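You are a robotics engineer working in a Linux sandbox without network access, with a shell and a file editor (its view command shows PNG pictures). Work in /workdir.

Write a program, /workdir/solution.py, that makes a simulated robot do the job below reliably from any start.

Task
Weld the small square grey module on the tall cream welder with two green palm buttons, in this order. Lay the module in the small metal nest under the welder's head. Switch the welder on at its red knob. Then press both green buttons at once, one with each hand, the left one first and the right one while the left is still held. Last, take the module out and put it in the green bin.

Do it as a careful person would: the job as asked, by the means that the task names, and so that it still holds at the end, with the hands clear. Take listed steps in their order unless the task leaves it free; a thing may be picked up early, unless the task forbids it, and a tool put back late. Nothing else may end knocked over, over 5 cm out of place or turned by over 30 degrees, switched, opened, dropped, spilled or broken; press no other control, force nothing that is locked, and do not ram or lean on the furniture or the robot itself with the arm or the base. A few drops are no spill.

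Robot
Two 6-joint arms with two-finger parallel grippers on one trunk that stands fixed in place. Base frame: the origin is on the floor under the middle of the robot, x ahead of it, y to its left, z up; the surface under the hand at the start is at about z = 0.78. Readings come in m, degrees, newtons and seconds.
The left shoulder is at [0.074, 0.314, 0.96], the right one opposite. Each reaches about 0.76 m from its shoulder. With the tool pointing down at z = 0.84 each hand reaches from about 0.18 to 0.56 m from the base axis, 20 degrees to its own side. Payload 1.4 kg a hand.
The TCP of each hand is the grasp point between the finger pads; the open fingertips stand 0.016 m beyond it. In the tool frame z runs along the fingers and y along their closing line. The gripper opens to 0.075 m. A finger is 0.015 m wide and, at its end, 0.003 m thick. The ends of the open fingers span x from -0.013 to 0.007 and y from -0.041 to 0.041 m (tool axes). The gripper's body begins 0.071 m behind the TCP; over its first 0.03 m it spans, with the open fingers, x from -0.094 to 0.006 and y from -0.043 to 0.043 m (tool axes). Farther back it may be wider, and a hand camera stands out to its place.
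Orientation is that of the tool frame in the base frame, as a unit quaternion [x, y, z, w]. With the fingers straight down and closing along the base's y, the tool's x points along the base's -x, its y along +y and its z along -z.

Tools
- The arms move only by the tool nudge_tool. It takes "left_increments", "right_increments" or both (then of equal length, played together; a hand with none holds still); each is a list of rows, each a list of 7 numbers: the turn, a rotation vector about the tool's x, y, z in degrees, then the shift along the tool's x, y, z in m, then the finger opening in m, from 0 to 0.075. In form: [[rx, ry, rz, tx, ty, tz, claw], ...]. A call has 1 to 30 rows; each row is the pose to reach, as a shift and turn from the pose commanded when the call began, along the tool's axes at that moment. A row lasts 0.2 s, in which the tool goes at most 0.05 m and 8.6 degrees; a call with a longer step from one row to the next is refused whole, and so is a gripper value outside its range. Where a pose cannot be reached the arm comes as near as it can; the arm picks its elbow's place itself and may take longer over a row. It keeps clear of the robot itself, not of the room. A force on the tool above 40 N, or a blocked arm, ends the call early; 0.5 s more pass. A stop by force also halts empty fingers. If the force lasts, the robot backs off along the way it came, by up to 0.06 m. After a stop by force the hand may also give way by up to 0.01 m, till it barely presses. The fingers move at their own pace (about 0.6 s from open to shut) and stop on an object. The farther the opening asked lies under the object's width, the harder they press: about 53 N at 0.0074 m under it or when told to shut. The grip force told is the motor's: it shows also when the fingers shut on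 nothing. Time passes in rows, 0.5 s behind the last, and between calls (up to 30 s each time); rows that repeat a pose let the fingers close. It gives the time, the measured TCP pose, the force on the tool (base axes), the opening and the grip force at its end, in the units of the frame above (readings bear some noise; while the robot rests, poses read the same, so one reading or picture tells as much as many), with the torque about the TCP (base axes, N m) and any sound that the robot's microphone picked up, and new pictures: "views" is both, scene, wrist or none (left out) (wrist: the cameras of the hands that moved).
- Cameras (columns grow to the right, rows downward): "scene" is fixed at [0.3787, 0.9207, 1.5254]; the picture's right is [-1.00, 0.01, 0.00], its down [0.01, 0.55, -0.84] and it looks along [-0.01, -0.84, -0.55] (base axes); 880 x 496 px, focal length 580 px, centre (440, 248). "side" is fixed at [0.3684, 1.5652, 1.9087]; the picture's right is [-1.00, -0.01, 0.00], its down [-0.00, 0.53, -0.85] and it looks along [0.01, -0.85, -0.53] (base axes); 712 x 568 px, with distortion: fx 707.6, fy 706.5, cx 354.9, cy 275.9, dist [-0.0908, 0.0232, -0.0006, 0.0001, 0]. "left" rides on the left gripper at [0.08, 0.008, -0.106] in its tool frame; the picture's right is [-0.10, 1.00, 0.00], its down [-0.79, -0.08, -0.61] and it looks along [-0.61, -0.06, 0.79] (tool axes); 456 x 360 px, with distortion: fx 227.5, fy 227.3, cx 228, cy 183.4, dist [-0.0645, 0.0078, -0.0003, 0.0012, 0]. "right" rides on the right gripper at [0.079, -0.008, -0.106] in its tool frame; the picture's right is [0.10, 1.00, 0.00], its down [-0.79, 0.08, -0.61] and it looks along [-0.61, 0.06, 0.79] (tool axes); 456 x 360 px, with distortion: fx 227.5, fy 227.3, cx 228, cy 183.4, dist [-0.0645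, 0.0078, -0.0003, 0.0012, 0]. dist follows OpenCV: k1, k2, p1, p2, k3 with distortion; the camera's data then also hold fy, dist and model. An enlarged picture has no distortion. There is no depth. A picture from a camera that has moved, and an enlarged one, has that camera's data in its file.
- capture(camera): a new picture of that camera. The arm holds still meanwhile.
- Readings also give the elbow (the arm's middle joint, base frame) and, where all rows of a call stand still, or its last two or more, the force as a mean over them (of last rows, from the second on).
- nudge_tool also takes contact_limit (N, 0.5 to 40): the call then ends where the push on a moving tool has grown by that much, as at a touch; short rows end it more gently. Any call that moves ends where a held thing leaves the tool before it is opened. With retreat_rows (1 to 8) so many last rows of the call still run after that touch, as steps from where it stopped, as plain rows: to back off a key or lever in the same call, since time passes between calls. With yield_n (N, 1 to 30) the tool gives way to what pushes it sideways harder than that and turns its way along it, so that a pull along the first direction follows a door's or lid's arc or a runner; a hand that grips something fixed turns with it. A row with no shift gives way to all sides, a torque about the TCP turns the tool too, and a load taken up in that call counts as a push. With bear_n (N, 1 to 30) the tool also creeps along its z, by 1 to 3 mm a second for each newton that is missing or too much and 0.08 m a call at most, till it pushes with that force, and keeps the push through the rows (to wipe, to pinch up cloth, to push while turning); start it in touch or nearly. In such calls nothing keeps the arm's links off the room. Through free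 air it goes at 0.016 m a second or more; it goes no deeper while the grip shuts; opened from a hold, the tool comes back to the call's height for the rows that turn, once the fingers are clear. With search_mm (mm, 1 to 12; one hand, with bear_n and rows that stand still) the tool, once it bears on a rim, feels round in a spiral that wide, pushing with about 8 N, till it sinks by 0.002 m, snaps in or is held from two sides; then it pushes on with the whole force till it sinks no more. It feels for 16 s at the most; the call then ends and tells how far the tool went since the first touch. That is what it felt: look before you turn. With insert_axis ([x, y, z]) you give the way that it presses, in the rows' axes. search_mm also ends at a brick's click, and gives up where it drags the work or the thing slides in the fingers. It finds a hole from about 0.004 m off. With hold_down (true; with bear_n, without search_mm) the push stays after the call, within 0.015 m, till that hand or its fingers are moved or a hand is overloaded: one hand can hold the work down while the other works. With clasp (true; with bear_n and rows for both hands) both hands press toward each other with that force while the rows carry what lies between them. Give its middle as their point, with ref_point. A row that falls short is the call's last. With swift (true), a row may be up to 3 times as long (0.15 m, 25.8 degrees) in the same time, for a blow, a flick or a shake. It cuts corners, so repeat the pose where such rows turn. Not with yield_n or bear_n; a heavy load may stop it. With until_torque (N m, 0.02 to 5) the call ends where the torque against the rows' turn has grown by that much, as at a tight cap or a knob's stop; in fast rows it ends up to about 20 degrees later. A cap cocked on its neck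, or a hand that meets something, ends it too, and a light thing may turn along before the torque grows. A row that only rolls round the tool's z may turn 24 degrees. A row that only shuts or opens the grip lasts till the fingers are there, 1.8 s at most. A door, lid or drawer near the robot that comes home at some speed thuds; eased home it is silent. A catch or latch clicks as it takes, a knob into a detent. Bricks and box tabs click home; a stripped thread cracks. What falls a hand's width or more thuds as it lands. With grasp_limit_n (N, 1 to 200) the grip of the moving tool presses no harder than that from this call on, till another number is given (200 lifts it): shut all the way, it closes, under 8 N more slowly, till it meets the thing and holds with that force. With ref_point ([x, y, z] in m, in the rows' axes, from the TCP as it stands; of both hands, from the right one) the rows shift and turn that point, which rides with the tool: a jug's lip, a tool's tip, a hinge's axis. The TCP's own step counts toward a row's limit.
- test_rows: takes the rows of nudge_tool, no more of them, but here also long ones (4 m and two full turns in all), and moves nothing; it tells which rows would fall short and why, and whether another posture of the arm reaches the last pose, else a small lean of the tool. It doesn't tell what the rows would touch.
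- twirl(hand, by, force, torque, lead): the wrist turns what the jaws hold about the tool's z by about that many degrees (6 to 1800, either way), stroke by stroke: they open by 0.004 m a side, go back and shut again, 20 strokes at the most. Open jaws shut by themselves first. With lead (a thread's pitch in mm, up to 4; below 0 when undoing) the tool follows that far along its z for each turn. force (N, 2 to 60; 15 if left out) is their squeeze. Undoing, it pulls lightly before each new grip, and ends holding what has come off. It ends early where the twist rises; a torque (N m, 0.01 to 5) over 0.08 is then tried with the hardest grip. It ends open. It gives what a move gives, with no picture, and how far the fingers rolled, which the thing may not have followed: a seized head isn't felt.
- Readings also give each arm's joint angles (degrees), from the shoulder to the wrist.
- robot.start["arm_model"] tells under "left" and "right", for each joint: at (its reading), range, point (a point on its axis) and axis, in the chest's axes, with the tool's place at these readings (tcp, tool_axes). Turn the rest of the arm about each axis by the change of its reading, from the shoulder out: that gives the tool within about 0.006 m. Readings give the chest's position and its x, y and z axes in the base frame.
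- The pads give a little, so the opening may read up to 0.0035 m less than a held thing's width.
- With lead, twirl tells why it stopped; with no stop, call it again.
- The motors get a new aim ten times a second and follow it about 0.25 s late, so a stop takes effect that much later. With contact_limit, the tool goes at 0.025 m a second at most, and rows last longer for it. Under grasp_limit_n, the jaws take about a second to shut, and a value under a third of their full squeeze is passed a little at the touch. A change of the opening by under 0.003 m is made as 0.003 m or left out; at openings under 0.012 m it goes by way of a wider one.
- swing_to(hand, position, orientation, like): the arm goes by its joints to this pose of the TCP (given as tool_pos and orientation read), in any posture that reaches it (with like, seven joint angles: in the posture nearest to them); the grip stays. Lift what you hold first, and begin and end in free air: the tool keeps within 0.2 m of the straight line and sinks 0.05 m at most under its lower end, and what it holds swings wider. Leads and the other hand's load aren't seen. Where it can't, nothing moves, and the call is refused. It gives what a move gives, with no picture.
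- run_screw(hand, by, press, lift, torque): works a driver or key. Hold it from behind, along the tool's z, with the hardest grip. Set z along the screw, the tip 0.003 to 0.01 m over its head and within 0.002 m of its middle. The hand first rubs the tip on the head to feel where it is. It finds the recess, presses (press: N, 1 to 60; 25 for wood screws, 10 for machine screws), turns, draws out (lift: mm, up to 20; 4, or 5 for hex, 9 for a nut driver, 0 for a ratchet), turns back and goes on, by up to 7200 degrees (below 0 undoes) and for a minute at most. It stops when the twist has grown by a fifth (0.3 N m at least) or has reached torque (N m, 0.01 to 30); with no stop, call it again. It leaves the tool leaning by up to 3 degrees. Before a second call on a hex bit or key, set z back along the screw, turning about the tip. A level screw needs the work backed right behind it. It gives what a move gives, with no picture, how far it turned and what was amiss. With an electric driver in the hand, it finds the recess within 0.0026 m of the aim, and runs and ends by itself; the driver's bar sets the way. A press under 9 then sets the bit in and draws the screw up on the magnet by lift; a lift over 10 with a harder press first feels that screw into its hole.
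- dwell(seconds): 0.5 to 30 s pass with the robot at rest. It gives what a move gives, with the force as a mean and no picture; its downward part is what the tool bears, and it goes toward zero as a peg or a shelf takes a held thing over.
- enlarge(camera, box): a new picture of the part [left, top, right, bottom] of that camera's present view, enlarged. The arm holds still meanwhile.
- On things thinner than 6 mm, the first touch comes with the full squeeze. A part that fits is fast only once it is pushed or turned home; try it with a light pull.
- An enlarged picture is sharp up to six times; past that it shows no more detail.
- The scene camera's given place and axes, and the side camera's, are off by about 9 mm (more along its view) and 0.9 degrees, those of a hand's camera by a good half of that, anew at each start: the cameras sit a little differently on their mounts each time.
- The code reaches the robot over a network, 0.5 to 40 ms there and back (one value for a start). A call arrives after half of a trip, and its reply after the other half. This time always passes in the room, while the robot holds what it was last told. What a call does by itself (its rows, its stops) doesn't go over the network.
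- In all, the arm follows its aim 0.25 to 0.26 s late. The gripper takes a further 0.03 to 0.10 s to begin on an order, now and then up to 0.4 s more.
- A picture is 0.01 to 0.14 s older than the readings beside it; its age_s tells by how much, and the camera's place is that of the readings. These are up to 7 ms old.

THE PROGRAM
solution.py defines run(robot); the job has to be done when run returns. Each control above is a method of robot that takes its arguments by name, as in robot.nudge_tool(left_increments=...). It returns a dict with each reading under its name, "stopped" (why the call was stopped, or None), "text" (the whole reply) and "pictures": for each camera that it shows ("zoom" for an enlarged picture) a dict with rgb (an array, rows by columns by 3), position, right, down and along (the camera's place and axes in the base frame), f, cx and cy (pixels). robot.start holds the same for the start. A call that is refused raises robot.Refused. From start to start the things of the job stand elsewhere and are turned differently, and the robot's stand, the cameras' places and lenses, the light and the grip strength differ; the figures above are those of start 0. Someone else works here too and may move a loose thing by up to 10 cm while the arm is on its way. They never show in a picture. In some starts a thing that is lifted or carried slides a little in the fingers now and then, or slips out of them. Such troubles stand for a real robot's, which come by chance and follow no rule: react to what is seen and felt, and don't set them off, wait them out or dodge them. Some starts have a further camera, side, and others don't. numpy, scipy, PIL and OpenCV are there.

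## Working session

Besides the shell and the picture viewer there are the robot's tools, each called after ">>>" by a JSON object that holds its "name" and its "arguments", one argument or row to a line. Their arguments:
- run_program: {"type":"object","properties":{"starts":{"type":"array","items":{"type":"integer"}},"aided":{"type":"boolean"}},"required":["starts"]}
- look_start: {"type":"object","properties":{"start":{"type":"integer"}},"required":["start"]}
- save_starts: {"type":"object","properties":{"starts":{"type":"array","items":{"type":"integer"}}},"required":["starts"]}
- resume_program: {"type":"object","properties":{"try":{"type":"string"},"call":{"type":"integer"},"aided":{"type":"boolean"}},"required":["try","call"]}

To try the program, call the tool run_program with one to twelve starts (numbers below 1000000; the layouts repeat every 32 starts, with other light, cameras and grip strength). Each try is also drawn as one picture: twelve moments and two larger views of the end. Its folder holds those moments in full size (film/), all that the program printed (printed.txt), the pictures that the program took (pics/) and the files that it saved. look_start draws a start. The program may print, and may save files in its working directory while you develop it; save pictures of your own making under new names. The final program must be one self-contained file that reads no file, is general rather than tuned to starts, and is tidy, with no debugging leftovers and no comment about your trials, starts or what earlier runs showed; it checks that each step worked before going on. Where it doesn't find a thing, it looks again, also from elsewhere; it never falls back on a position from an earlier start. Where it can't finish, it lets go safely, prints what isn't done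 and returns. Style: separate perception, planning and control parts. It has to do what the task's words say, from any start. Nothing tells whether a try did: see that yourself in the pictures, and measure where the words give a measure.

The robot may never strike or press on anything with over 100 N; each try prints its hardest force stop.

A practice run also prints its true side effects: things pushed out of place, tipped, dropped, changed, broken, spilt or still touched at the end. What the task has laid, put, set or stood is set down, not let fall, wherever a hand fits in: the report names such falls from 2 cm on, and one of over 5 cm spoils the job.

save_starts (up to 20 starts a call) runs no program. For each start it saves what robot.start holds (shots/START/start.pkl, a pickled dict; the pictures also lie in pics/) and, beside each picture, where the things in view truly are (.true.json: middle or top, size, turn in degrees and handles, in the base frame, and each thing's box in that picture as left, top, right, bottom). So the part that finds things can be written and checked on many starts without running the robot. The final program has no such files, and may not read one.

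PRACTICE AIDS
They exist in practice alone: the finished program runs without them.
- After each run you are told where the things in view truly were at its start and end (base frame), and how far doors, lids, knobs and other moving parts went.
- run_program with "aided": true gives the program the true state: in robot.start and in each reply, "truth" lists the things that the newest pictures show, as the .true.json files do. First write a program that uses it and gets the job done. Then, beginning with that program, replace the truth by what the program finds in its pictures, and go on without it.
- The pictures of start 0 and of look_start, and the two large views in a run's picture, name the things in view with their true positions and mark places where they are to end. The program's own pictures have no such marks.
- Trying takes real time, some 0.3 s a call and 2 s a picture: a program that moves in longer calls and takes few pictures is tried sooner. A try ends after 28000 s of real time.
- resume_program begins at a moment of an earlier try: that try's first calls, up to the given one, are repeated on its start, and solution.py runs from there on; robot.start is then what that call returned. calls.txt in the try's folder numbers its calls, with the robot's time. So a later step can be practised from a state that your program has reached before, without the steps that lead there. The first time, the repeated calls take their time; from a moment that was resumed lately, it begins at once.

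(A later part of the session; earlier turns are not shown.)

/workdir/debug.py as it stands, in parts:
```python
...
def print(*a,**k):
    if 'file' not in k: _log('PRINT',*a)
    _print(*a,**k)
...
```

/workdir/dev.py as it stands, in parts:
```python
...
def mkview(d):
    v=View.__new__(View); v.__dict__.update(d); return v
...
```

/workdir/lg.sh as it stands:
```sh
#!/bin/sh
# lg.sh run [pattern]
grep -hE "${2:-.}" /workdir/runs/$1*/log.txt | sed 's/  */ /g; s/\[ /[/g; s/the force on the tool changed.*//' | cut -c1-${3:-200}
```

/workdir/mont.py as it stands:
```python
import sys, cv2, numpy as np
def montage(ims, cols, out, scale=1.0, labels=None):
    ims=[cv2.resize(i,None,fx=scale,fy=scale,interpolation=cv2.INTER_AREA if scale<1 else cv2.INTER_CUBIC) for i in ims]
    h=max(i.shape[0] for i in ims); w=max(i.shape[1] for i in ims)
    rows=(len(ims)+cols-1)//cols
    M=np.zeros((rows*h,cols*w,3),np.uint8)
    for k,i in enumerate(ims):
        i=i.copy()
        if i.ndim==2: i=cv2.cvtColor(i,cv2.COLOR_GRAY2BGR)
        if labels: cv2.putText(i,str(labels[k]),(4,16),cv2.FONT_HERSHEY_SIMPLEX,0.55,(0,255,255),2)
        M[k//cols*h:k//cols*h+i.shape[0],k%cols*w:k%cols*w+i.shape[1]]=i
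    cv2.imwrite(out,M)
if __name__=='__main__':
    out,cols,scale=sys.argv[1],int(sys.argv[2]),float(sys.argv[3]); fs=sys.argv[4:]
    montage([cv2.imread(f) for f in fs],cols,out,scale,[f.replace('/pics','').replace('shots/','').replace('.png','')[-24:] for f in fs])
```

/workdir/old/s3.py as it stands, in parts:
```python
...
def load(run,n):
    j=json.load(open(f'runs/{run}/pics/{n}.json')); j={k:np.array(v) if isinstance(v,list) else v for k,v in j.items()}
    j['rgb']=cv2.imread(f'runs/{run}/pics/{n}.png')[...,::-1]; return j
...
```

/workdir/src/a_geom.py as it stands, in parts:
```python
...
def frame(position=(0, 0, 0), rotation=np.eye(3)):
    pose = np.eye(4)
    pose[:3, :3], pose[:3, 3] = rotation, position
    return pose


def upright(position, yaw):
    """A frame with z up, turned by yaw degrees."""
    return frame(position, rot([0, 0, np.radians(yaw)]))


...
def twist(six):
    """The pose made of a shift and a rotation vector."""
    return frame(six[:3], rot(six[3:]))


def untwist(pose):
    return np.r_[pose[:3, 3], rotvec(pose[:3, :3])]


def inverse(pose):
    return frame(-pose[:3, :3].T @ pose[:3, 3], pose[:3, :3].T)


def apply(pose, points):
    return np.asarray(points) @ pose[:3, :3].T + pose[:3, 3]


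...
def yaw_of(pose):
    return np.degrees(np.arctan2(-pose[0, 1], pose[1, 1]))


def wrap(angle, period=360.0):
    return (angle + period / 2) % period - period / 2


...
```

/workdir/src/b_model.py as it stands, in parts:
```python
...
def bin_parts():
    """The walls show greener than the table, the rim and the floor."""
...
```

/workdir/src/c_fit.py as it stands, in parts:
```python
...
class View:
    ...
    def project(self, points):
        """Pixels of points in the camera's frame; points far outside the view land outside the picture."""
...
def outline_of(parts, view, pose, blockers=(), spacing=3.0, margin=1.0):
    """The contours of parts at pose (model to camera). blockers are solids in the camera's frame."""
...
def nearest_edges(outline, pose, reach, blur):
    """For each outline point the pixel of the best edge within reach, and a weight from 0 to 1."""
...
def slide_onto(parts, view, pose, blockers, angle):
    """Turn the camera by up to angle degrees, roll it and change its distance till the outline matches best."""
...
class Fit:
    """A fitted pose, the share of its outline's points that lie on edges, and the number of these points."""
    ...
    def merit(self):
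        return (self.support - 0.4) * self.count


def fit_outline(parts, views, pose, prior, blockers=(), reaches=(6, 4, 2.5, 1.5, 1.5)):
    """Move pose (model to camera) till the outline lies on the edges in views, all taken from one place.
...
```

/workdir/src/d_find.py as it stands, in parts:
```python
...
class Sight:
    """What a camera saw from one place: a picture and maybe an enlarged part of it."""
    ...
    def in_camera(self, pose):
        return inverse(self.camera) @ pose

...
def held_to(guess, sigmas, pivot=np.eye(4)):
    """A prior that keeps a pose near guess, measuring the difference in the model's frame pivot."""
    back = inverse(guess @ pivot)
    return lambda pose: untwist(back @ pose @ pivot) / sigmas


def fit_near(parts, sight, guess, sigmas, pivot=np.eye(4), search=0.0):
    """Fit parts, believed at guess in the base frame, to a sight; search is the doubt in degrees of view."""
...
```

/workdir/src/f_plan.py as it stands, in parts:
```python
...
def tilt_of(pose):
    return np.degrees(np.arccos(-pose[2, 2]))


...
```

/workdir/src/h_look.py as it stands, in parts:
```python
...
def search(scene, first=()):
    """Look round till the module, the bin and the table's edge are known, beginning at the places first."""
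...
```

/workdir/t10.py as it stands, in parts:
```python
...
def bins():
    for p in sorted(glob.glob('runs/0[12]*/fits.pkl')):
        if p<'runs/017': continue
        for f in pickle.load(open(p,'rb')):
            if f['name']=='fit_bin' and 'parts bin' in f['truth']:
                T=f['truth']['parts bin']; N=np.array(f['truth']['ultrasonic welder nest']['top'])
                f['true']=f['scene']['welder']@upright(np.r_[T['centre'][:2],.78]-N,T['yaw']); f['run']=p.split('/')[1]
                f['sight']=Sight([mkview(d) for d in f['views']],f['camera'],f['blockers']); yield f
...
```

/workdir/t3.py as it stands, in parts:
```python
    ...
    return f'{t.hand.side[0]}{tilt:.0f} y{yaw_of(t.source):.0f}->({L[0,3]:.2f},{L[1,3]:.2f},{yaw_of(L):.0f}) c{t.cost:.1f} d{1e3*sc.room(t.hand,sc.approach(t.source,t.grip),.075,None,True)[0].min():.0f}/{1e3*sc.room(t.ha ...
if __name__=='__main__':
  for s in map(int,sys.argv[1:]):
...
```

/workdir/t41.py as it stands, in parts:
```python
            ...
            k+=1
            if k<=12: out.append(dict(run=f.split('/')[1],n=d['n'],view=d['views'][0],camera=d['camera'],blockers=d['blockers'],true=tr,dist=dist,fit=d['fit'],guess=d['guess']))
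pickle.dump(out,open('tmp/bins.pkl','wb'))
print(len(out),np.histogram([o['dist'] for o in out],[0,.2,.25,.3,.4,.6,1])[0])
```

```bash
cd /workdir && cat > t42.py <<'E'
from t3 import *
from multiprocessing import Pool
B=[b for b in pickle.load(open('tmp/bins.pkl','rb')) if b['dist']<0.42]
def work(b):
    sight=Sight([mkview(b['view'])],b['camera'],b['blockers']); P=bin_parts()
    sig=np.array([0.02,0.02,0.006,0.025,0.025,0.3])
    fits=[fit_near(P,sight,b['true']@frame(s),sig,search=2) for s in ((0,0,0),(0.008,0,0),(-0.008,0,0),(0,0.008,0),(0,-0.008,0),(0,0,0.007),(0,0,-0.007))]
    f=max(fits,key=Fit.merit); f2=fit_near(P,sight,f.pose,sig); f=max((f,f2),key=Fit.merit)
    pose=sight.in_camera(f.pose); v=sight.views[0]; o=outline_of(P,v,pose,sight.blockers)
    e,w=nearest_edges(o,pose,7,1.0); px=v.project(apply(pose,o.points)); gap=np.sum((e-px)*o.normals,1)*np.linalg.norm(apply(pose,o.points),axis=1)/v.focal[0]*1e3
    long=np.abs(o.points[:,0])/0.1>np.abs(o.points[:,1])/0.076
    txt=''
    for k,name in ((0,'body'),(5,'rim'),(6,'mouth'),(7,'floor')):
        for L in (1,0):
            m=(o.owner==k)&(long==L)
            txt+=f' {name}{"xy"[1-L]} '+(f'{np.median(gap[m]):4.1f}/{np.mean(w[m]>0.15):.1f}/{m.sum():2d}' if m.sum()>4 else ' '*11)
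    return f"{b['run'][:3]}_{b['run'][9:]:2s} {b['n']:3d} {b['dist']:.2f} {fits[0].support:.2f} {f.support:.2f} {np.round(untwist(inverse(b['true'])@f.pose)*[1e3,1e3,1e3,57,57,57])[2:5]}"+txt
if __name__=='__main__':
    for l in Pool(2).map(work,sorted(B,key=lambda b:b['dist'])[:44]): print(l.replace('body','b').replace('mouth','m').replace('floor','f').replace('rim','r'))
E
python3 t42.py
```

```text
027_2   60 0.17 0.87 0.87 [-2. -1.  0.] bx             by             rx             ry             mx -0.1/1.0/79 my -0.2/1.0/51 fx  0.4/1.0/57 fy  0.1/1.0/69
027_6   69 0.18 0.88 0.89 [ 0.  4. -1.] bx             by             rx             ry             mx -0.4/1.0/14 my -0.1/1.0/93 fx  0.2/1.0/33 fy  0.5/1.0/82
028_6   32 0.18 0.86 0.86 [-1. -1.  1.] bx             by             rx             ry             mx -0.3/0.7/57 my -0.0/1.0/36 fx  0.2/1.0/56 fy  0.1/1.0/63
026_17  33 0.18 0.74 0.74 [-1. -0. -1.] bx             by  0.3/1.0/29 rx             ry -2.4/0.7/33 mx -0.2/1.0/64 my -0.3/1.0/23 fx  0.4/1.0/43 fy  0.3/1.0/55
028_2   36 0.18 0.89 0.95 [-2. -1.  1.] bx             by             rx             ry             mx -0.2/1.0/68 my -0.6/1.0/13 fx  0.6/1.0/78 fy  0.1/1.0/59
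025_8   66 0.19 0.98 0.98 [ 0. -0. -0.] bx             by             rx -0.0/1.0/ 9 ry             mx             my -0.2/1.0/60 fx  0.2/1.0/40 fy  0.4/1.0/63
025_8   61 0.19 0.99 0.99 [-0.  0. -0.] bx             by             rx -0.0/1.0/ 6 ry             mx             my -0.2/1.0/59 fx  0.2/1.0/41 fy  0.3/1.0/62
025_8   71 0.19 0.98 0.99 [-0. -0. -0.] bx             by             rx             ry             mx             my -0.1/1.0/58 fx  0.2/1.0/41 fy  0.4/1.0/63
033_25 154 0.19 0.47 0.54 [ 4.  2. -2.] bx             by -0.2/0.5/20 rx             ry -1.0/0.0/25 mx -0.3/1.0/58 my  1.6/1.0/15 fx  0.4/1.0/56 fy -0.1/1.0/20
026_8   58 0.19 0.96 0.97 [-0. -0. -0.] bx             by             rx  0.0/1.0/15 ry             mx             my -0.2/1.0/63 fx  0.1/1.0/40 fy  0.4/1.0/60
025_8   76 0.19 0.99 0.99 [-0. -0. -0.] bx             by             rx  0.1/1.0/13 ry             mx             my -0.2/1.0/63 fx  0.2/1.0/39 fy  0.4/1.0/60
026_14  34 0.19 0.96 0.96 [ 2. -0. -0.] bx             by             rx  0.0/1.0/71 ry             mx             my -0.2/1.0/60 fx  0.2/1.0/38 fy  0.6/1.0/46
024_23  28 0.20 0.86 0.90 [-4. -0.  1.] bx             by             rx             ry             mx             my -0.1/1.0/107 fx  0.5/1.0/ 5 fy  0.7/1.0/82
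026_23  29 0.20 0.64 0.87 [-3.  0. -1.] bx             by  1.2/0.9/12 rx             ry -0.2/0.6/21 mx -0.2/1.0/54 my -0.4/1.0/25 fx  0.5/1.0/55 fy  0.3/1.0/27
028_7   32 0.20 0.94 0.94 [-3.  1. -0.] bx             by  3.5/0.8/ 8 rx             ry -0.0/0.7/11 mx -0.2/1.0/73 my -0.3/1.0/18 fx  0.4/1.0/69 fy  0.2/1.0/51
024_23  64 0.20 0.91 0.93 [-3. -0.  1.] bx             by             rx             ry             mx             my -0.2/1.0/98 fx  0.1/1.0/ 5 fy  0.5/1.0/84
028_5   44 0.20 0.77 0.89 [-2.  0. -1.] bx             by  2.3/0.4/ 8 rx             ry -0.2/0.3/15 mx -0.2/1.0/63 my -0.5/1.0/24 fx  0.5/1.0/61 fy  0.7/1.0/26
028_10  33 0.20 0.94 0.94 [-3. -1. -0.] bx             by             rx             ry             mx -0.2/1.0/81 my -0.8/1.0/15 fx  0.4/1.0/74 fy  0.2/1.0/54
028_15  42 0.20 0.64 0.70 [-2. -0. -2.] bx             by  0.5/1.0/13 rx             ry -0.2/0.7/23 mx -0.0/1.0/55 my -1.2/1.0/24 fx  0.5/1.0/59 fy  0.5/1.0/28
033_25 156 0.21 0.73 0.86 [11. -2.  2.] bx             by             rx             ry             mx             my -0.1/1.0/109 fx             fy  0.6/1.0/75
025_29  31 0.21 0.88 0.88 [-2. -0.  0.] bx             by  0.9/1.0/10 rx             ry  0.0/1.0/68 mx -0.1/1.0/57 my -0.6/1.0/ 9 fx  0.8/1.0/40 fy  1.0/1.0/ 9
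024_23  55 0.21 0.79 1.00 [-8.  0.  2.] bx             by             rx             ry             mx             my -0.1/1.0/58 fx             fy  0.0/1.0/62
028_3   29 0.21 0.96 0.96 [-3. -0.  1.] bx             by             rx             ry             mx -0.3/1.0/57 my -0.9/1.0/13 fx  0.3/1.0/86 fy  0.2/1.0/53
021_3   31 0.21 0.92 0.93 [-3. -0.  1.] bx             by             rx             ry             mx -0.3/1.0/53 my -1.0/1.0/15 fx  0.2/1.0/77 fy  0.2/1.0/48
033_3   91 0.21 0.23 0.94 [-2.  1.  4.] bx             by             rx             ry             mx -0.3/1.0/56 my -1.0/1.0/13 fx  0.3/1.0/86 fy  0.3/1.0/40
028_15  45 0.21 0.68 0.69 [-3.  0.  0.] bx             by  1.0/0.9/25 rx             ry  0.0/0.9/39 mx -0.1/1.0/45 my -1.9/1.0/20 fx  0.6/1.0/47 fy  0.6/1.0/24
024_23  37 0.21 0.78 0.98 [-7.  0.  1.] bx             by             rx             ry             mx             my -0.1/1.0/57 fx             fy  0.1/1.0/60
024_0   33 0.21 0.91 0.91 [-2. -1. -1.] bx             by  0.4/0.9/26 rx             ry -0.0/1.0/38 mx -0.2/1.0/55 my -0.5/1.0/20 fx  0.4/1.0/51 fy  0.7/1.0/22
027_15  43 0.21 0.98 0.98 [-8. -0. -0.] bx             by             rx             ry             mx -0.0/1.0/38 my -0.1/1.0/57 fx             fy  0.2/1.0/64
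024_23  73 0.21 1.00 1.00 [-7.  0.  1.] bx             by             rx             ry             mx             my -0.2/1.0/57 fx             fy  0.1/1.0/63
028_15  47 0.21 0.70 0.71 [-3.  0.  0.] bx             by  1.0/1.0/25 rx             ry  0.0/0.9/40 mx -0.1/1.0/49 my -1.8/1.0/18 fx  0.6/1.0/46 fy  0.6/1.0/21
024_23  46 0.21 0.78 0.99 [-7.  0.  1.] bx             by             rx             ry             mx             my -0.2/1.0/57 fx             fy  0.1/1.0/61
024_4   35 0.21 0.89 0.89 [-0. -0.  1.] bx             by  1.9/0.8/25 rx             ry -0.0/1.0/40 mx -0.1/1.0/53 my -0.4/1.0/17 fx  0.4/1.0/51 fy  0.5/1.0/20
025_8   56 0.23 0.96 0.97 [-1.  0. -0.] bx             by             rx  0.0/1.0/72 ry             mx             my -0.1/1.0/57 fx  0.3/1.0/30 fy  0.4/1.0/37
026_20  31 0.23 0.96 0.96 [-2. -0. -0.] bx             by             rx -0.0/1.0/67 ry             mx             my -0.1/1.0/59 fx             fy  0.7/1.0/43
025_8   51 0.23 0.98 0.98 [-1.  0. -0.] bx             by             rx  0.0/1.0/72 ry             mx             my -0.1/1.0/52 fx  0.2/1.0/27 fy  0.4/1.0/29
028_12  44 0.23 0.99 0.99 [-1. -2. -1.] bx             by             rx  0.0/1.0/65 ry             mx             my -0.1/1.0/59 fx             fy  0.5/1.0/38
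027_1   39 0.23 0.99 0.99 [-3. -0.  0.] bx             by             rx -0.0/1.0/61 ry             mx             my -0.2/1.0/58 fx             fy  0.5/1.0/46
028_18  39 0.23 0.93 0.96 [-2.  3. -1.] bx             by             rx  0.0/1.0/63 ry             mx             my -0.2/1.0/60 fx             fy  0.6/1.0/46
027_5   32 0.25 0.91 0.92 [-2.  0. -1.] bx             by  0.3/1.0/52 rx             ry  0.0/1.0/64 mx -0.1/1.0/47 my             fx  1.0/1.0/16 fy            
033_25 155 0.25 0.48 0.55 [ 0.  1. -2.] bx             by  2.7/0.3/26 rx             ry  0.1/0.6/31 mx  0.0/1.0/65 my  3.3/0.2/ 6 fx  0.5/0.9/58 fy            
025_23  25 0.25 0.93 0.95 [-3. -1.  0.] bx             by             rx             ry             mx -0.0/1.0/58 my -0.0/1.0/31 fx  0.1/1.0/25 fy  0.5/1.0/10
032_25  10 0.25 0.94 0.94 [-5.  0.  0.] bx             by             rx -0.6/0.0/ 8 ry             mx -0.2/1.0/39 my -0.2/1.0/51 fx  0.2/1.0/35 fy  0.2/1.0/37
033_25  10 0.26 0.94 0.95 [-5.  0.  0.] bx             by             rx -0.7/0.0/ 6 ry             mx -0.2/1.0/39 my -0.2/1.0/54 fx  0.3/1.0/35 fy  0.3/1.0/36
```

```bash
cd /workdir && cat > t43.py <<'E'
from t3 import *
from multiprocessing import Pool
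B=[b for b in pickle.load(open('tmp/bins.pkl','rb')) if (b['run'],b['n']) in (('033_start25',154),('033_start25',155),('033_start25',159),('033_start25',161),('028_start15',42),('028_start15',45))]
def work(b):
    sight=Sight([mkview(b['view'])],b['camera'],b['blockers']); P=bin_parts(); rng=np.random.default_rng(0)
    sig=np.array([0.03,0.03,0.02,0.06,0.06,0.3])
    fits=[]
    for k in range(40):
        f=fit_near(P,sight,b['true']@twist(rng.normal(size=6)*[0.006,0.006,0.01,0.02,0.02,0.02]),sig,search=2); fits.append(fit_near(P,sight,f.pose,sig))
    fits.sort(key=lambda f:-f.merit())
    return '\n'.join(f"{b['run']} {b['n']:3d} {f.support:.2f} {f.count} {np.round(untwist(inverse(b['true'])@f.pose)*[1e3,1e3,1e3,57,57,57],1)}" for f in fits[:2])
if __name__=='__main__':
    for l in Pool(2).map(work,B): print(l)
E
python3 t43.py;  ./lg.sh 033_start25 'fit_welder|fit_face_up' 150 | awk -F'[][ ]' '$2>=296 && $2<=345'
```

```text
028_start15  42 0.71 203 [-4.9 -3.2 -2.3 -0.1 -1.7  1.3]
028_start15  42 0.70 203 [-4.9 -3.2 -2.3 -0.1 -1.7  1.2]
028_start15  45 0.71 198 [-4.6 -3.6 -2.4 -0.1 -1.9  1.5]
028_start15  45 0.71 199 [-4.6 -3.7 -2.4 -0.1 -1.8  1.4]
033_start25 154 0.74 203 [ 5.4  1.1  5.1  1.5 -4.7 -1.4]
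033_start25 154 0.74 203 [ 5.4  1.2  5.   1.5 -4.5 -1.3]
033_start25 155 0.66 169 [ 9.1  4.   2.4  1.5 -3.3 -0.9]
033_start25 155 0.66 169 [ 9.1  4.   2.4  1.4 -3.3 -0.9]
[306 442] f150 fit_welder sup 0.77 n 199 [2.1 2.3 5.6 -0. 0.1 0.1]
[306 442] f151 fit_face_up sup 0.92 n 476 at [-130. -161.1 -42.4] 0.7 tilt 0.2 err [-0. -0.1 2.6] 0.7 true [-130. -161. -45.] 0.0 tilt 0
[311 459] f152 fit_welder sup 0.72 n 46 [1.7 -2.3 -1. -0.4 -0. -0.3]
[311 459] f153 fit_face_up sup 0.76 n 599 at [-132.5 -161.8 -39.8] 0.3 tilt 1.1 err [-2.5 -0.8 5.2] 0.3 true [-130. -161. -45.] 0.0 tilt 0
```

```bash
cd /workdir && cat > t44.py <<'E'
from t3 import *
import dev
from multiprocessing import Pool
B=[b for b in pickle.load(open('tmp/bins.pkl','rb'))]
R1=eval(sys.argv[1]); R2=eval(sys.argv[2]); SIG=np.array(eval(sys.argv[3]))
def fn(parts, sight, guess, sigmas, pivot=np.eye(4), search=0.0):
    start = sight.in_camera(guess)
    prior, blockers = held_to(start, SIG, pivot), sight.blockers
    pose = slide_onto(parts, sight.views[0], start, blockers, search) if search else start
    rough = fit_outline(parts, sight.views[:1], pose, prior, blockers, reaches=R1)
    fit = fit_outline(parts, sight.views, rough.pose, prior, blockers, reaches=R2)
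    return Fit(sight.camera @ fit.pose, fit.support, fit.count)
def work(b):
    sight=Sight([mkview(b['view'])],b['camera'],b['blockers']); P=bin_parts(); rng=np.random.default_rng(b['n'])
    starts=[b['true'],b['true']@frame((0.007,0.007,0))]+[b['true']@upright((*rng.normal(size=2)*0.04,0),rng.normal()*10+90*(k>4)) for k in range(7)]
    fits=[fn(P,sight,s,None,search=3) for s in starts]
    err=[np.linalg.norm(f.pose[:2,3]-b['true'][:2,3])+0.002*abs(wrap(yaw_of(f.pose)-yaw_of(b['true']),180)) for f in fits]
    good=max((f for f,e in zip(fits,err) if e<0.022),key=Fit.merit,default=Fit(0,0,0)); bad=max((f for f,e in zip(fits,err) if e>=0.03),key=Fit.merit,default=Fit(0,0,0))
    return b['run'],b['n'],round(b['dist'],2),round(good.support,2),good.count,round(bad.support,2),bad.count
if __name__=='__main__':
    R=Pool(2).map(work,[b for b in B if b['dist']<0.45])
    G=np.array([r[3:] for r in R]); ok=G[:,1]>=70
    print(len(R),'good support pct',np.percentile(G[ok,0],[0,3,10,25,50]),'bad',np.percentile(G[G[:,3]>=70,2],[50,75,90,97,100]))
    for r in R:
        if (r[3]<0.75 and r[4]>=70) or (r[5]-0.4)*r[6]>(r[3]-0.4)*r[4]: print(r)
E
python3 t44.py "(6,4,2.5)" "(2.5,1.5,1.2)" "[0.02,0.02,0.004,0.02,0.02,0.3]"; python3 t44.py "(10,8,6)" "(6,6)" "[0.02,0.02,0.006,0.03,0.03,0.3]"
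```

```text
87 good support pct [0.06   0.5786 0.7    0.86   0.93  ] bad [0.48 0.57 0.74 0.82 0.89]
('027_start6', 69, np.float64(0.18), 0.7, 222, 0.29, 218)
('028_start15', 42, np.float64(0.2), 0.65, 205, 0.61, 214)
('028_start15', 43, np.float64(0.27), 0.69, 195, 0.44, 193)
('028_start15', 44, np.float64(0.34), 0.7, 242, 0.44, 165)
('028_start15', 45, np.float64(0.21), 0.67, 203, 0.6, 209)
('028_start15', 47, np.float64(0.21), 0.69, 197, 0.0, 0)
('033_start25', 37, np.float64(0.34), 0.06, 234, 0.58, 243)
('033_start25', 100, np.float64(0.37), 0.7, 210, 0.4, 248)
('033_start25', 154, np.float64(0.19), 0.48, 194, 0.42, 186)
('033_start25', 155, np.float64(0.25), 0.46, 183, 0.74, 96)
('033_start25', 157, np.float64(0.27), 0.68, 146, 0.59, 179)
87 good support pct [0.75   0.801  0.925  0.9625 0.98  ] bad [0.525  0.625  0.755  0.8302 0.97  ]
('033_start25', 37, np.float64(0.34), 0, 0, 0.66, 229)
```

```bash
cd /workdir && ls runs/033_start25/film; cat > t45.py <<'E'
from t3 import *
M,P,A=pickle.load(open('runs/033_start25/moves.pkl','rb'))
for p in P:
    if 90<p['t']<106: print(p['side'],p['t'],p['who'][:4],p['stopped'],len(p['aims']),p['r0'][:3,3],p['read'][:3,3],round(yaw_of(p['read'])),round(tilt_of(p['read'])),p['force'],p['joints']);
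    if p['stopped'] and p['t']<106:
        for a in p['aims']: print('    ',a[:3,3],round(yaw_of(a)),round(tilt_of(a)))
E
python3 t45.py; cd runs/033_start25; python3 ../../mont.py ../../tmp/o.jpg 2 1.0 f028_* f027_* film/02* 
```

```text
00_0s.png
01_55s.png
02_101s.png
03_166s.png
04_263s.png
05_375s.png
06_453s.png
07_595s.png
08_739s.png
09_916s.png
10_1127s.png
11_1359s.png
left 93.0 ['move', '_p', 'go', 'rest'] False 15 [0.4433 0.0454 0.9606] [0.304  0.3967 0.993 ] 1 14 [-0.9, -1.5, -2.5] [-21.8, -4.5, 0.0, 105.1, 67.0, 84.5, -19.7]
right 96.3 ['move', '_p', 'visit', 'inspect_module'] False 13 [ 0.306  -0.4103  0.9794] [ 0.5543 -0.2333  0.8628] 26 10 [-1.8, -1.7, 0.3] [7.4, 62.8, 0.0, 35.0, 74.0, 84.6, -17.8]
right 100.7 ['move', '_p', 'visit', 'inspect_module'] True 7 [ 0.5585 -0.2331  0.8604] [ 0.4905 -0.2631  0.9433] 27 24 [-5.7, -0.4, -3.5] [3.0, 24.3, 0.0, 83.7, 50.2, 79.5, -22.0]
     [ 0.5488 -0.2401  0.8856] 27 15
     [ 0.534  -0.2461  0.9038] 27 17
     [ 0.5196 -0.2522  0.9219] 27 20
     [ 0.5054 -0.2583  0.9401] 27 22
     [ 0.5006 -0.2603  0.9461] 27 23
     [ 0.4958 -0.2624  0.9521] 27 24
     [ 0.491  -0.2645  0.9581] 27 25
left 101.4 ['relax', 'let_go', 'recover', 'carry_out'] False 1 [0.304  0.3967 0.993 ] [0.304  0.3965 0.9932] 1 13 [0.6, 0.7, 0.9] [-21.7, -4.4, 0.0, 105.0, 67.1, 84.6, -19.7]
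left 102.6 ['set_opening', '_s', 'let_go', 'recover'] False 3 [0.304  0.3965 0.9932] [0.3039 0.3965 0.9932] 1 13 [0.4, 0.8, 1.2] [-21.7, -4.4, 0.0, 105.0, 67.1, 84.6, -19.7]
left 103.4 ['let_go', 'recover', 'carry_out', 'run'] False 1 [0.3039 0.3965 0.9932] [0.3027 0.3956 1.0023] 1 13 [1.7, 0.6, -0.4] [-21.7, -4.5, 0.0, 102.9, 69.4, 84.5, -19.7]
right 104.2 ['relax', 'let_go', 'recover', 'carry_out'] False 1 [ 0.4905 -0.2631  0.9433] [ 0.4923 -0.263   0.9457] 27 25 [-4.6, 0.0, -2.7] [3.0, 24.3, 0.0, 83.2, 50.2, 79.5, -22.0]
right 105.3 ['set_opening', '_s', 'let_go', 'recover'] False 3 [ 0.4923 -0.263   0.9457] [ 0.4924 -0.263   0.9458] 27 25 [-5.0, -0.4, -2.2] [3.0, 24.3, 0.0, 83.2, 50.2, 79.5, -22.0]
```

View /workdir/tmp/o.jpg

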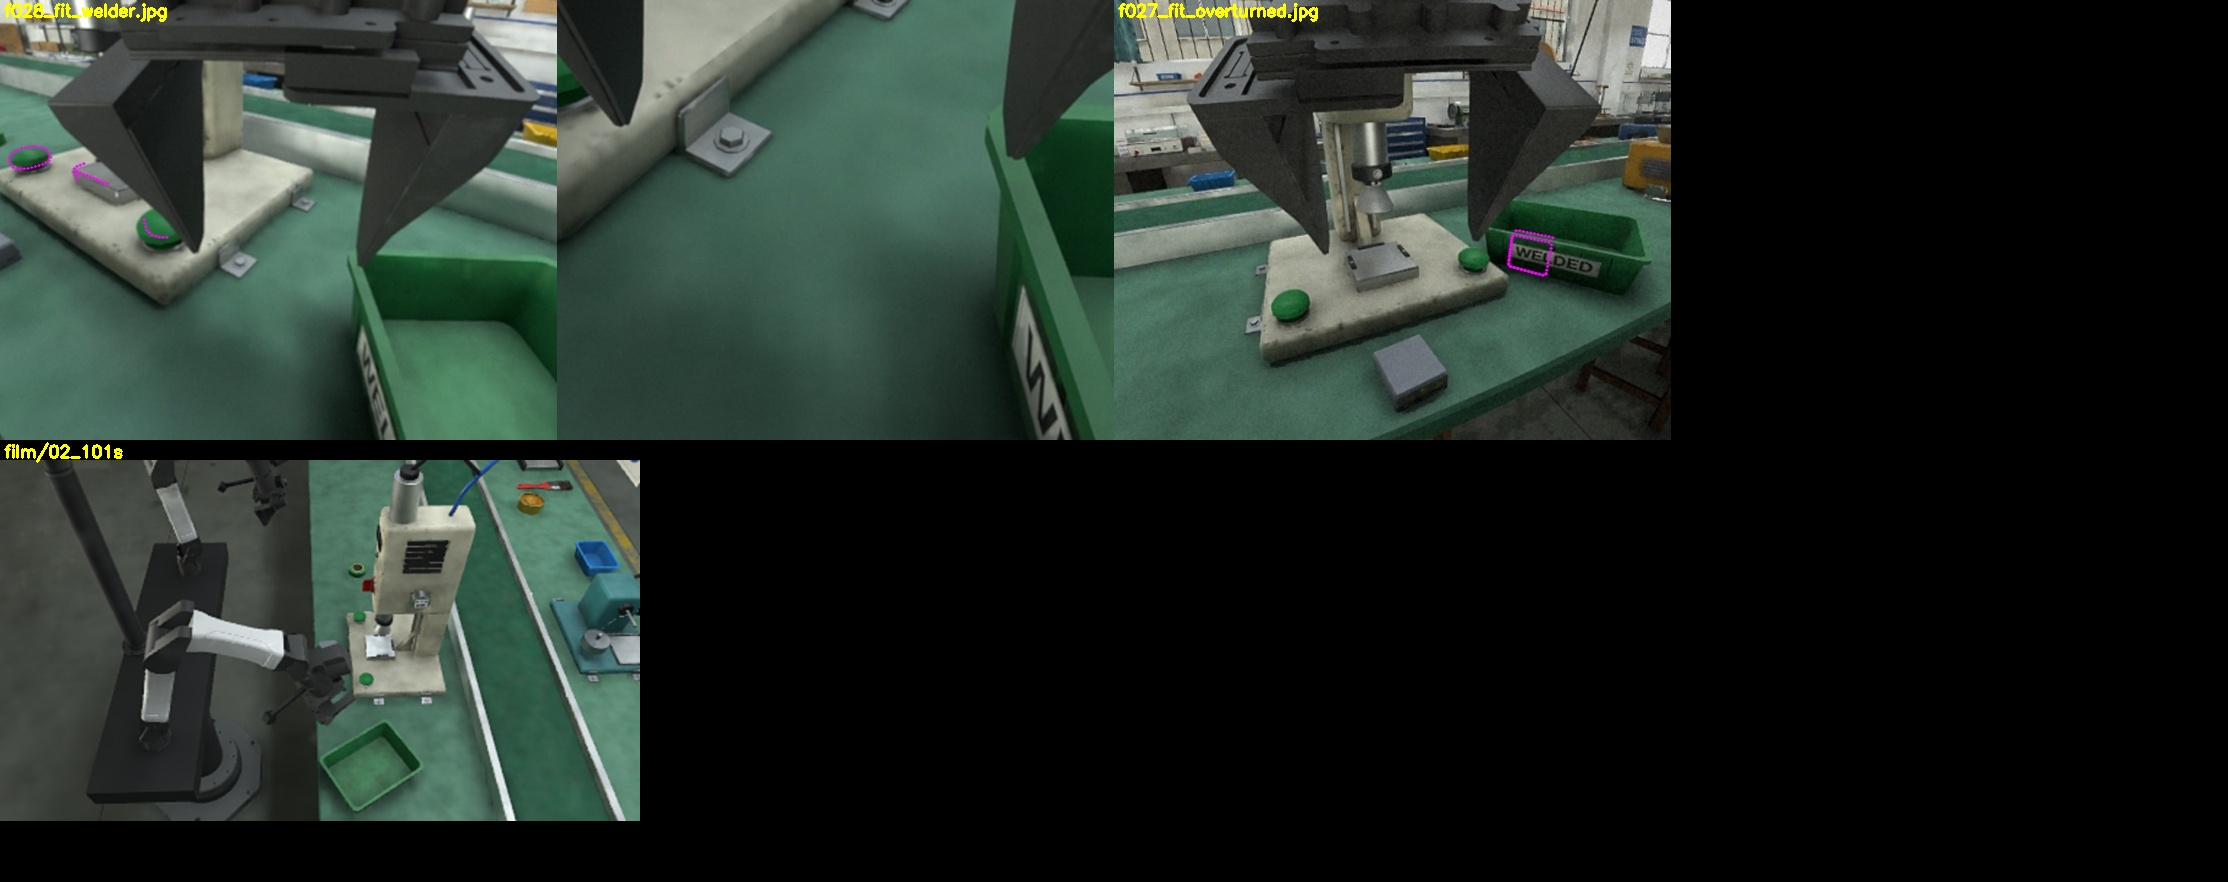

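```bash
cd /workdir && grep -H 'fit_welder sup' runs/02[6-9]*/log.txt runs/03*/log.txt | python3 -c "
import sys,re,numpy as np
R=[]
for l in sys.stdin:
    m=re.search(r'runs/(\S+)/log.*f(\d+) fit_welder sup ([\d.]+) n (\d+) \[(.*)\]',l)
    v=np.array(m.group(5).split(),float); R.append((m.group(1),int(m.group(2)),float(m.group(3)),int(m.group(4)),v))
print(len(R))
for r in sorted(R,key=lambda r:(r[2]-0.4)*r[3]):
    if r[2]>0.5 and r[3]>=30 and (r[2]-0.4)*r[3]<17: print(r[0],r[1],r[2],r[3],round((r[2]-0.4)*r[3],1),r[4])
"
```

```text
915
033_start25 28 0.54 54 7.6 [-8.7  3.2  1.5  0.5  0.3  1.3]
027_start15 12 0.52 77 9.2 [-0.3  0.6 -0.4  0.2 -0.5 -0.2]
033_start25 294 0.54 67 9.4 [-0.5  0.3 -1.1 -0.1  0.1  0.1]
033_start25 177 0.6 47 9.4 [ 1.1 -2.9 -4.9 -0.3  0.4 -0.4]
033_start25 205 0.55 65 9.8 [-0.9  0.4 -1.8 -0.   0.1  0.1]
033_start25 187 0.62 45 9.9 [-0.2 -0.3 -3.4 -0.2  0.2 -0.1]
033_start25 235 0.55 67 10.1 [-0.2  0.2 -0.7  0.1  0.1 -0. ]
033_start25 284 0.55 69 10.4 [ 0.2 -0.1 -0.6  0.   0.  -0.1]
028_start12 45 0.56 66 10.6 [  1.7  -7.8 -22.2  -2.8   0.4  -0.3]
031_start22 10 0.66 41 10.7 [  4.8  -7.9 -13.5  -1.7   0.2  -0.7]
028_start18 40 0.63 49 11.3 [ 2.4  1.5  6.2  0.7 -0.3 -0.1]
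033_start25 215 0.57 68 11.6 [ 0.4 -0.6 -0.3  0.1  0.  -0.1]
033_start25 245 0.58 67 12.1 [ 0.1 -0.1 -0.8 -0.   0.  -0. ]
033_start25 237 0.66 47 12.2 [-0.1  0.1 -1.5  0.   0.1 -0. ]
033_start25 217 0.67 48 13.0 [ 0.1 -0.  -2.2 -0.   0.2 -0.1]
033_start25 225 0.6 65 13.0 [-0.4  0.1 -1.3 -0.   0.1  0. ]
033_start25 232 0.55 87 13.1 [-0.2 -0.  -0.1 -0.  -0.   0. ]
033_start25 227 0.68 47 13.2 [-0.1 -0.2 -2.  -0.   0.2 -0.1]
028_start12 42 0.56 85 13.6 [ 0.4  0.1 -1.5  0.9  0.2 -0.2]
027_start1 16 0.76 38 13.7 [ 2.7  0.2  7.1 -0.7 -0.4  0.3]
033_start25 197 0.71 45 13.9 [-0.1 -0.2 -3.2 -0.1  0.2 -0.1]
033_start25 172 0.55 93 14.0 [-0.6 -3.3 -5.  -0.5  0.4 -0.2]
033_start25 222 0.57 84 14.3 [ 0.1  0.5  0.4  0.  -0.1  0.1]
026_start14 14 0.56 90 14.4 [ 0.2  0.3 -2.   0.2  0.1  0. ]
033_start25 255 0.61 69 14.5 [-0.1 -0.1 -1.4 -0.1  0.1 -0. ]
033_start25 286 0.73 44 14.5 [ 0.   0.1 -0.8  0.   0.1 -0. ]
033_start25 152 0.72 46 14.7 [ 1.7 -2.3 -1.  -0.4 -0.  -0.3]
033_start25 207 0.72 46 14.7 [ 0.2 -0.4 -2.5 -0.1  0.2 -0.1]
033_start25 265 0.61 71 14.9 [ 0.2 -0.1 -0.5  0.  -0.  -0.1]
033_start25 195 0.63 65 14.9 [ 0.1 -1.  -2.7 -0.2  0.2 -0.1]
033_start25 274 0.62 68 15.0 [-0.2  0.1 -1.  -0.   0.   0. ]
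033_start25 296 0.78 40 15.2 [ 0.2 -0.1 -1.  -0.   0.1 -0.1]
033_start25 185 0.64 64 15.4 [-0.8  0.  -2.7 -0.2  0.2  0. ]
026_start14 17 0.57 91 15.5 [-0.   1.3 -2.9  0.1  0.3  0.2]
026_start8 22 0.58 86 15.5 [ 1.2  2.7 -1.7  0.2  0.1  0.3]
033_start25 276 0.74 47 16.0 [-0.2  0.2 -0.8  0.   0.1 -0. ]
026_start8 14 0.58 90 16.2 [-1.  -2.  -0.1 -0.  -0.  -0.3]
033_start25 247 0.76 46 16.6 [ 0.  -0.1 -1.7  0.   0.1 -0.1]
033_start25 175 0.64 70 16.8 [ 1.6 -3.7 -4.  -0.6  0.2 -0.5]
```

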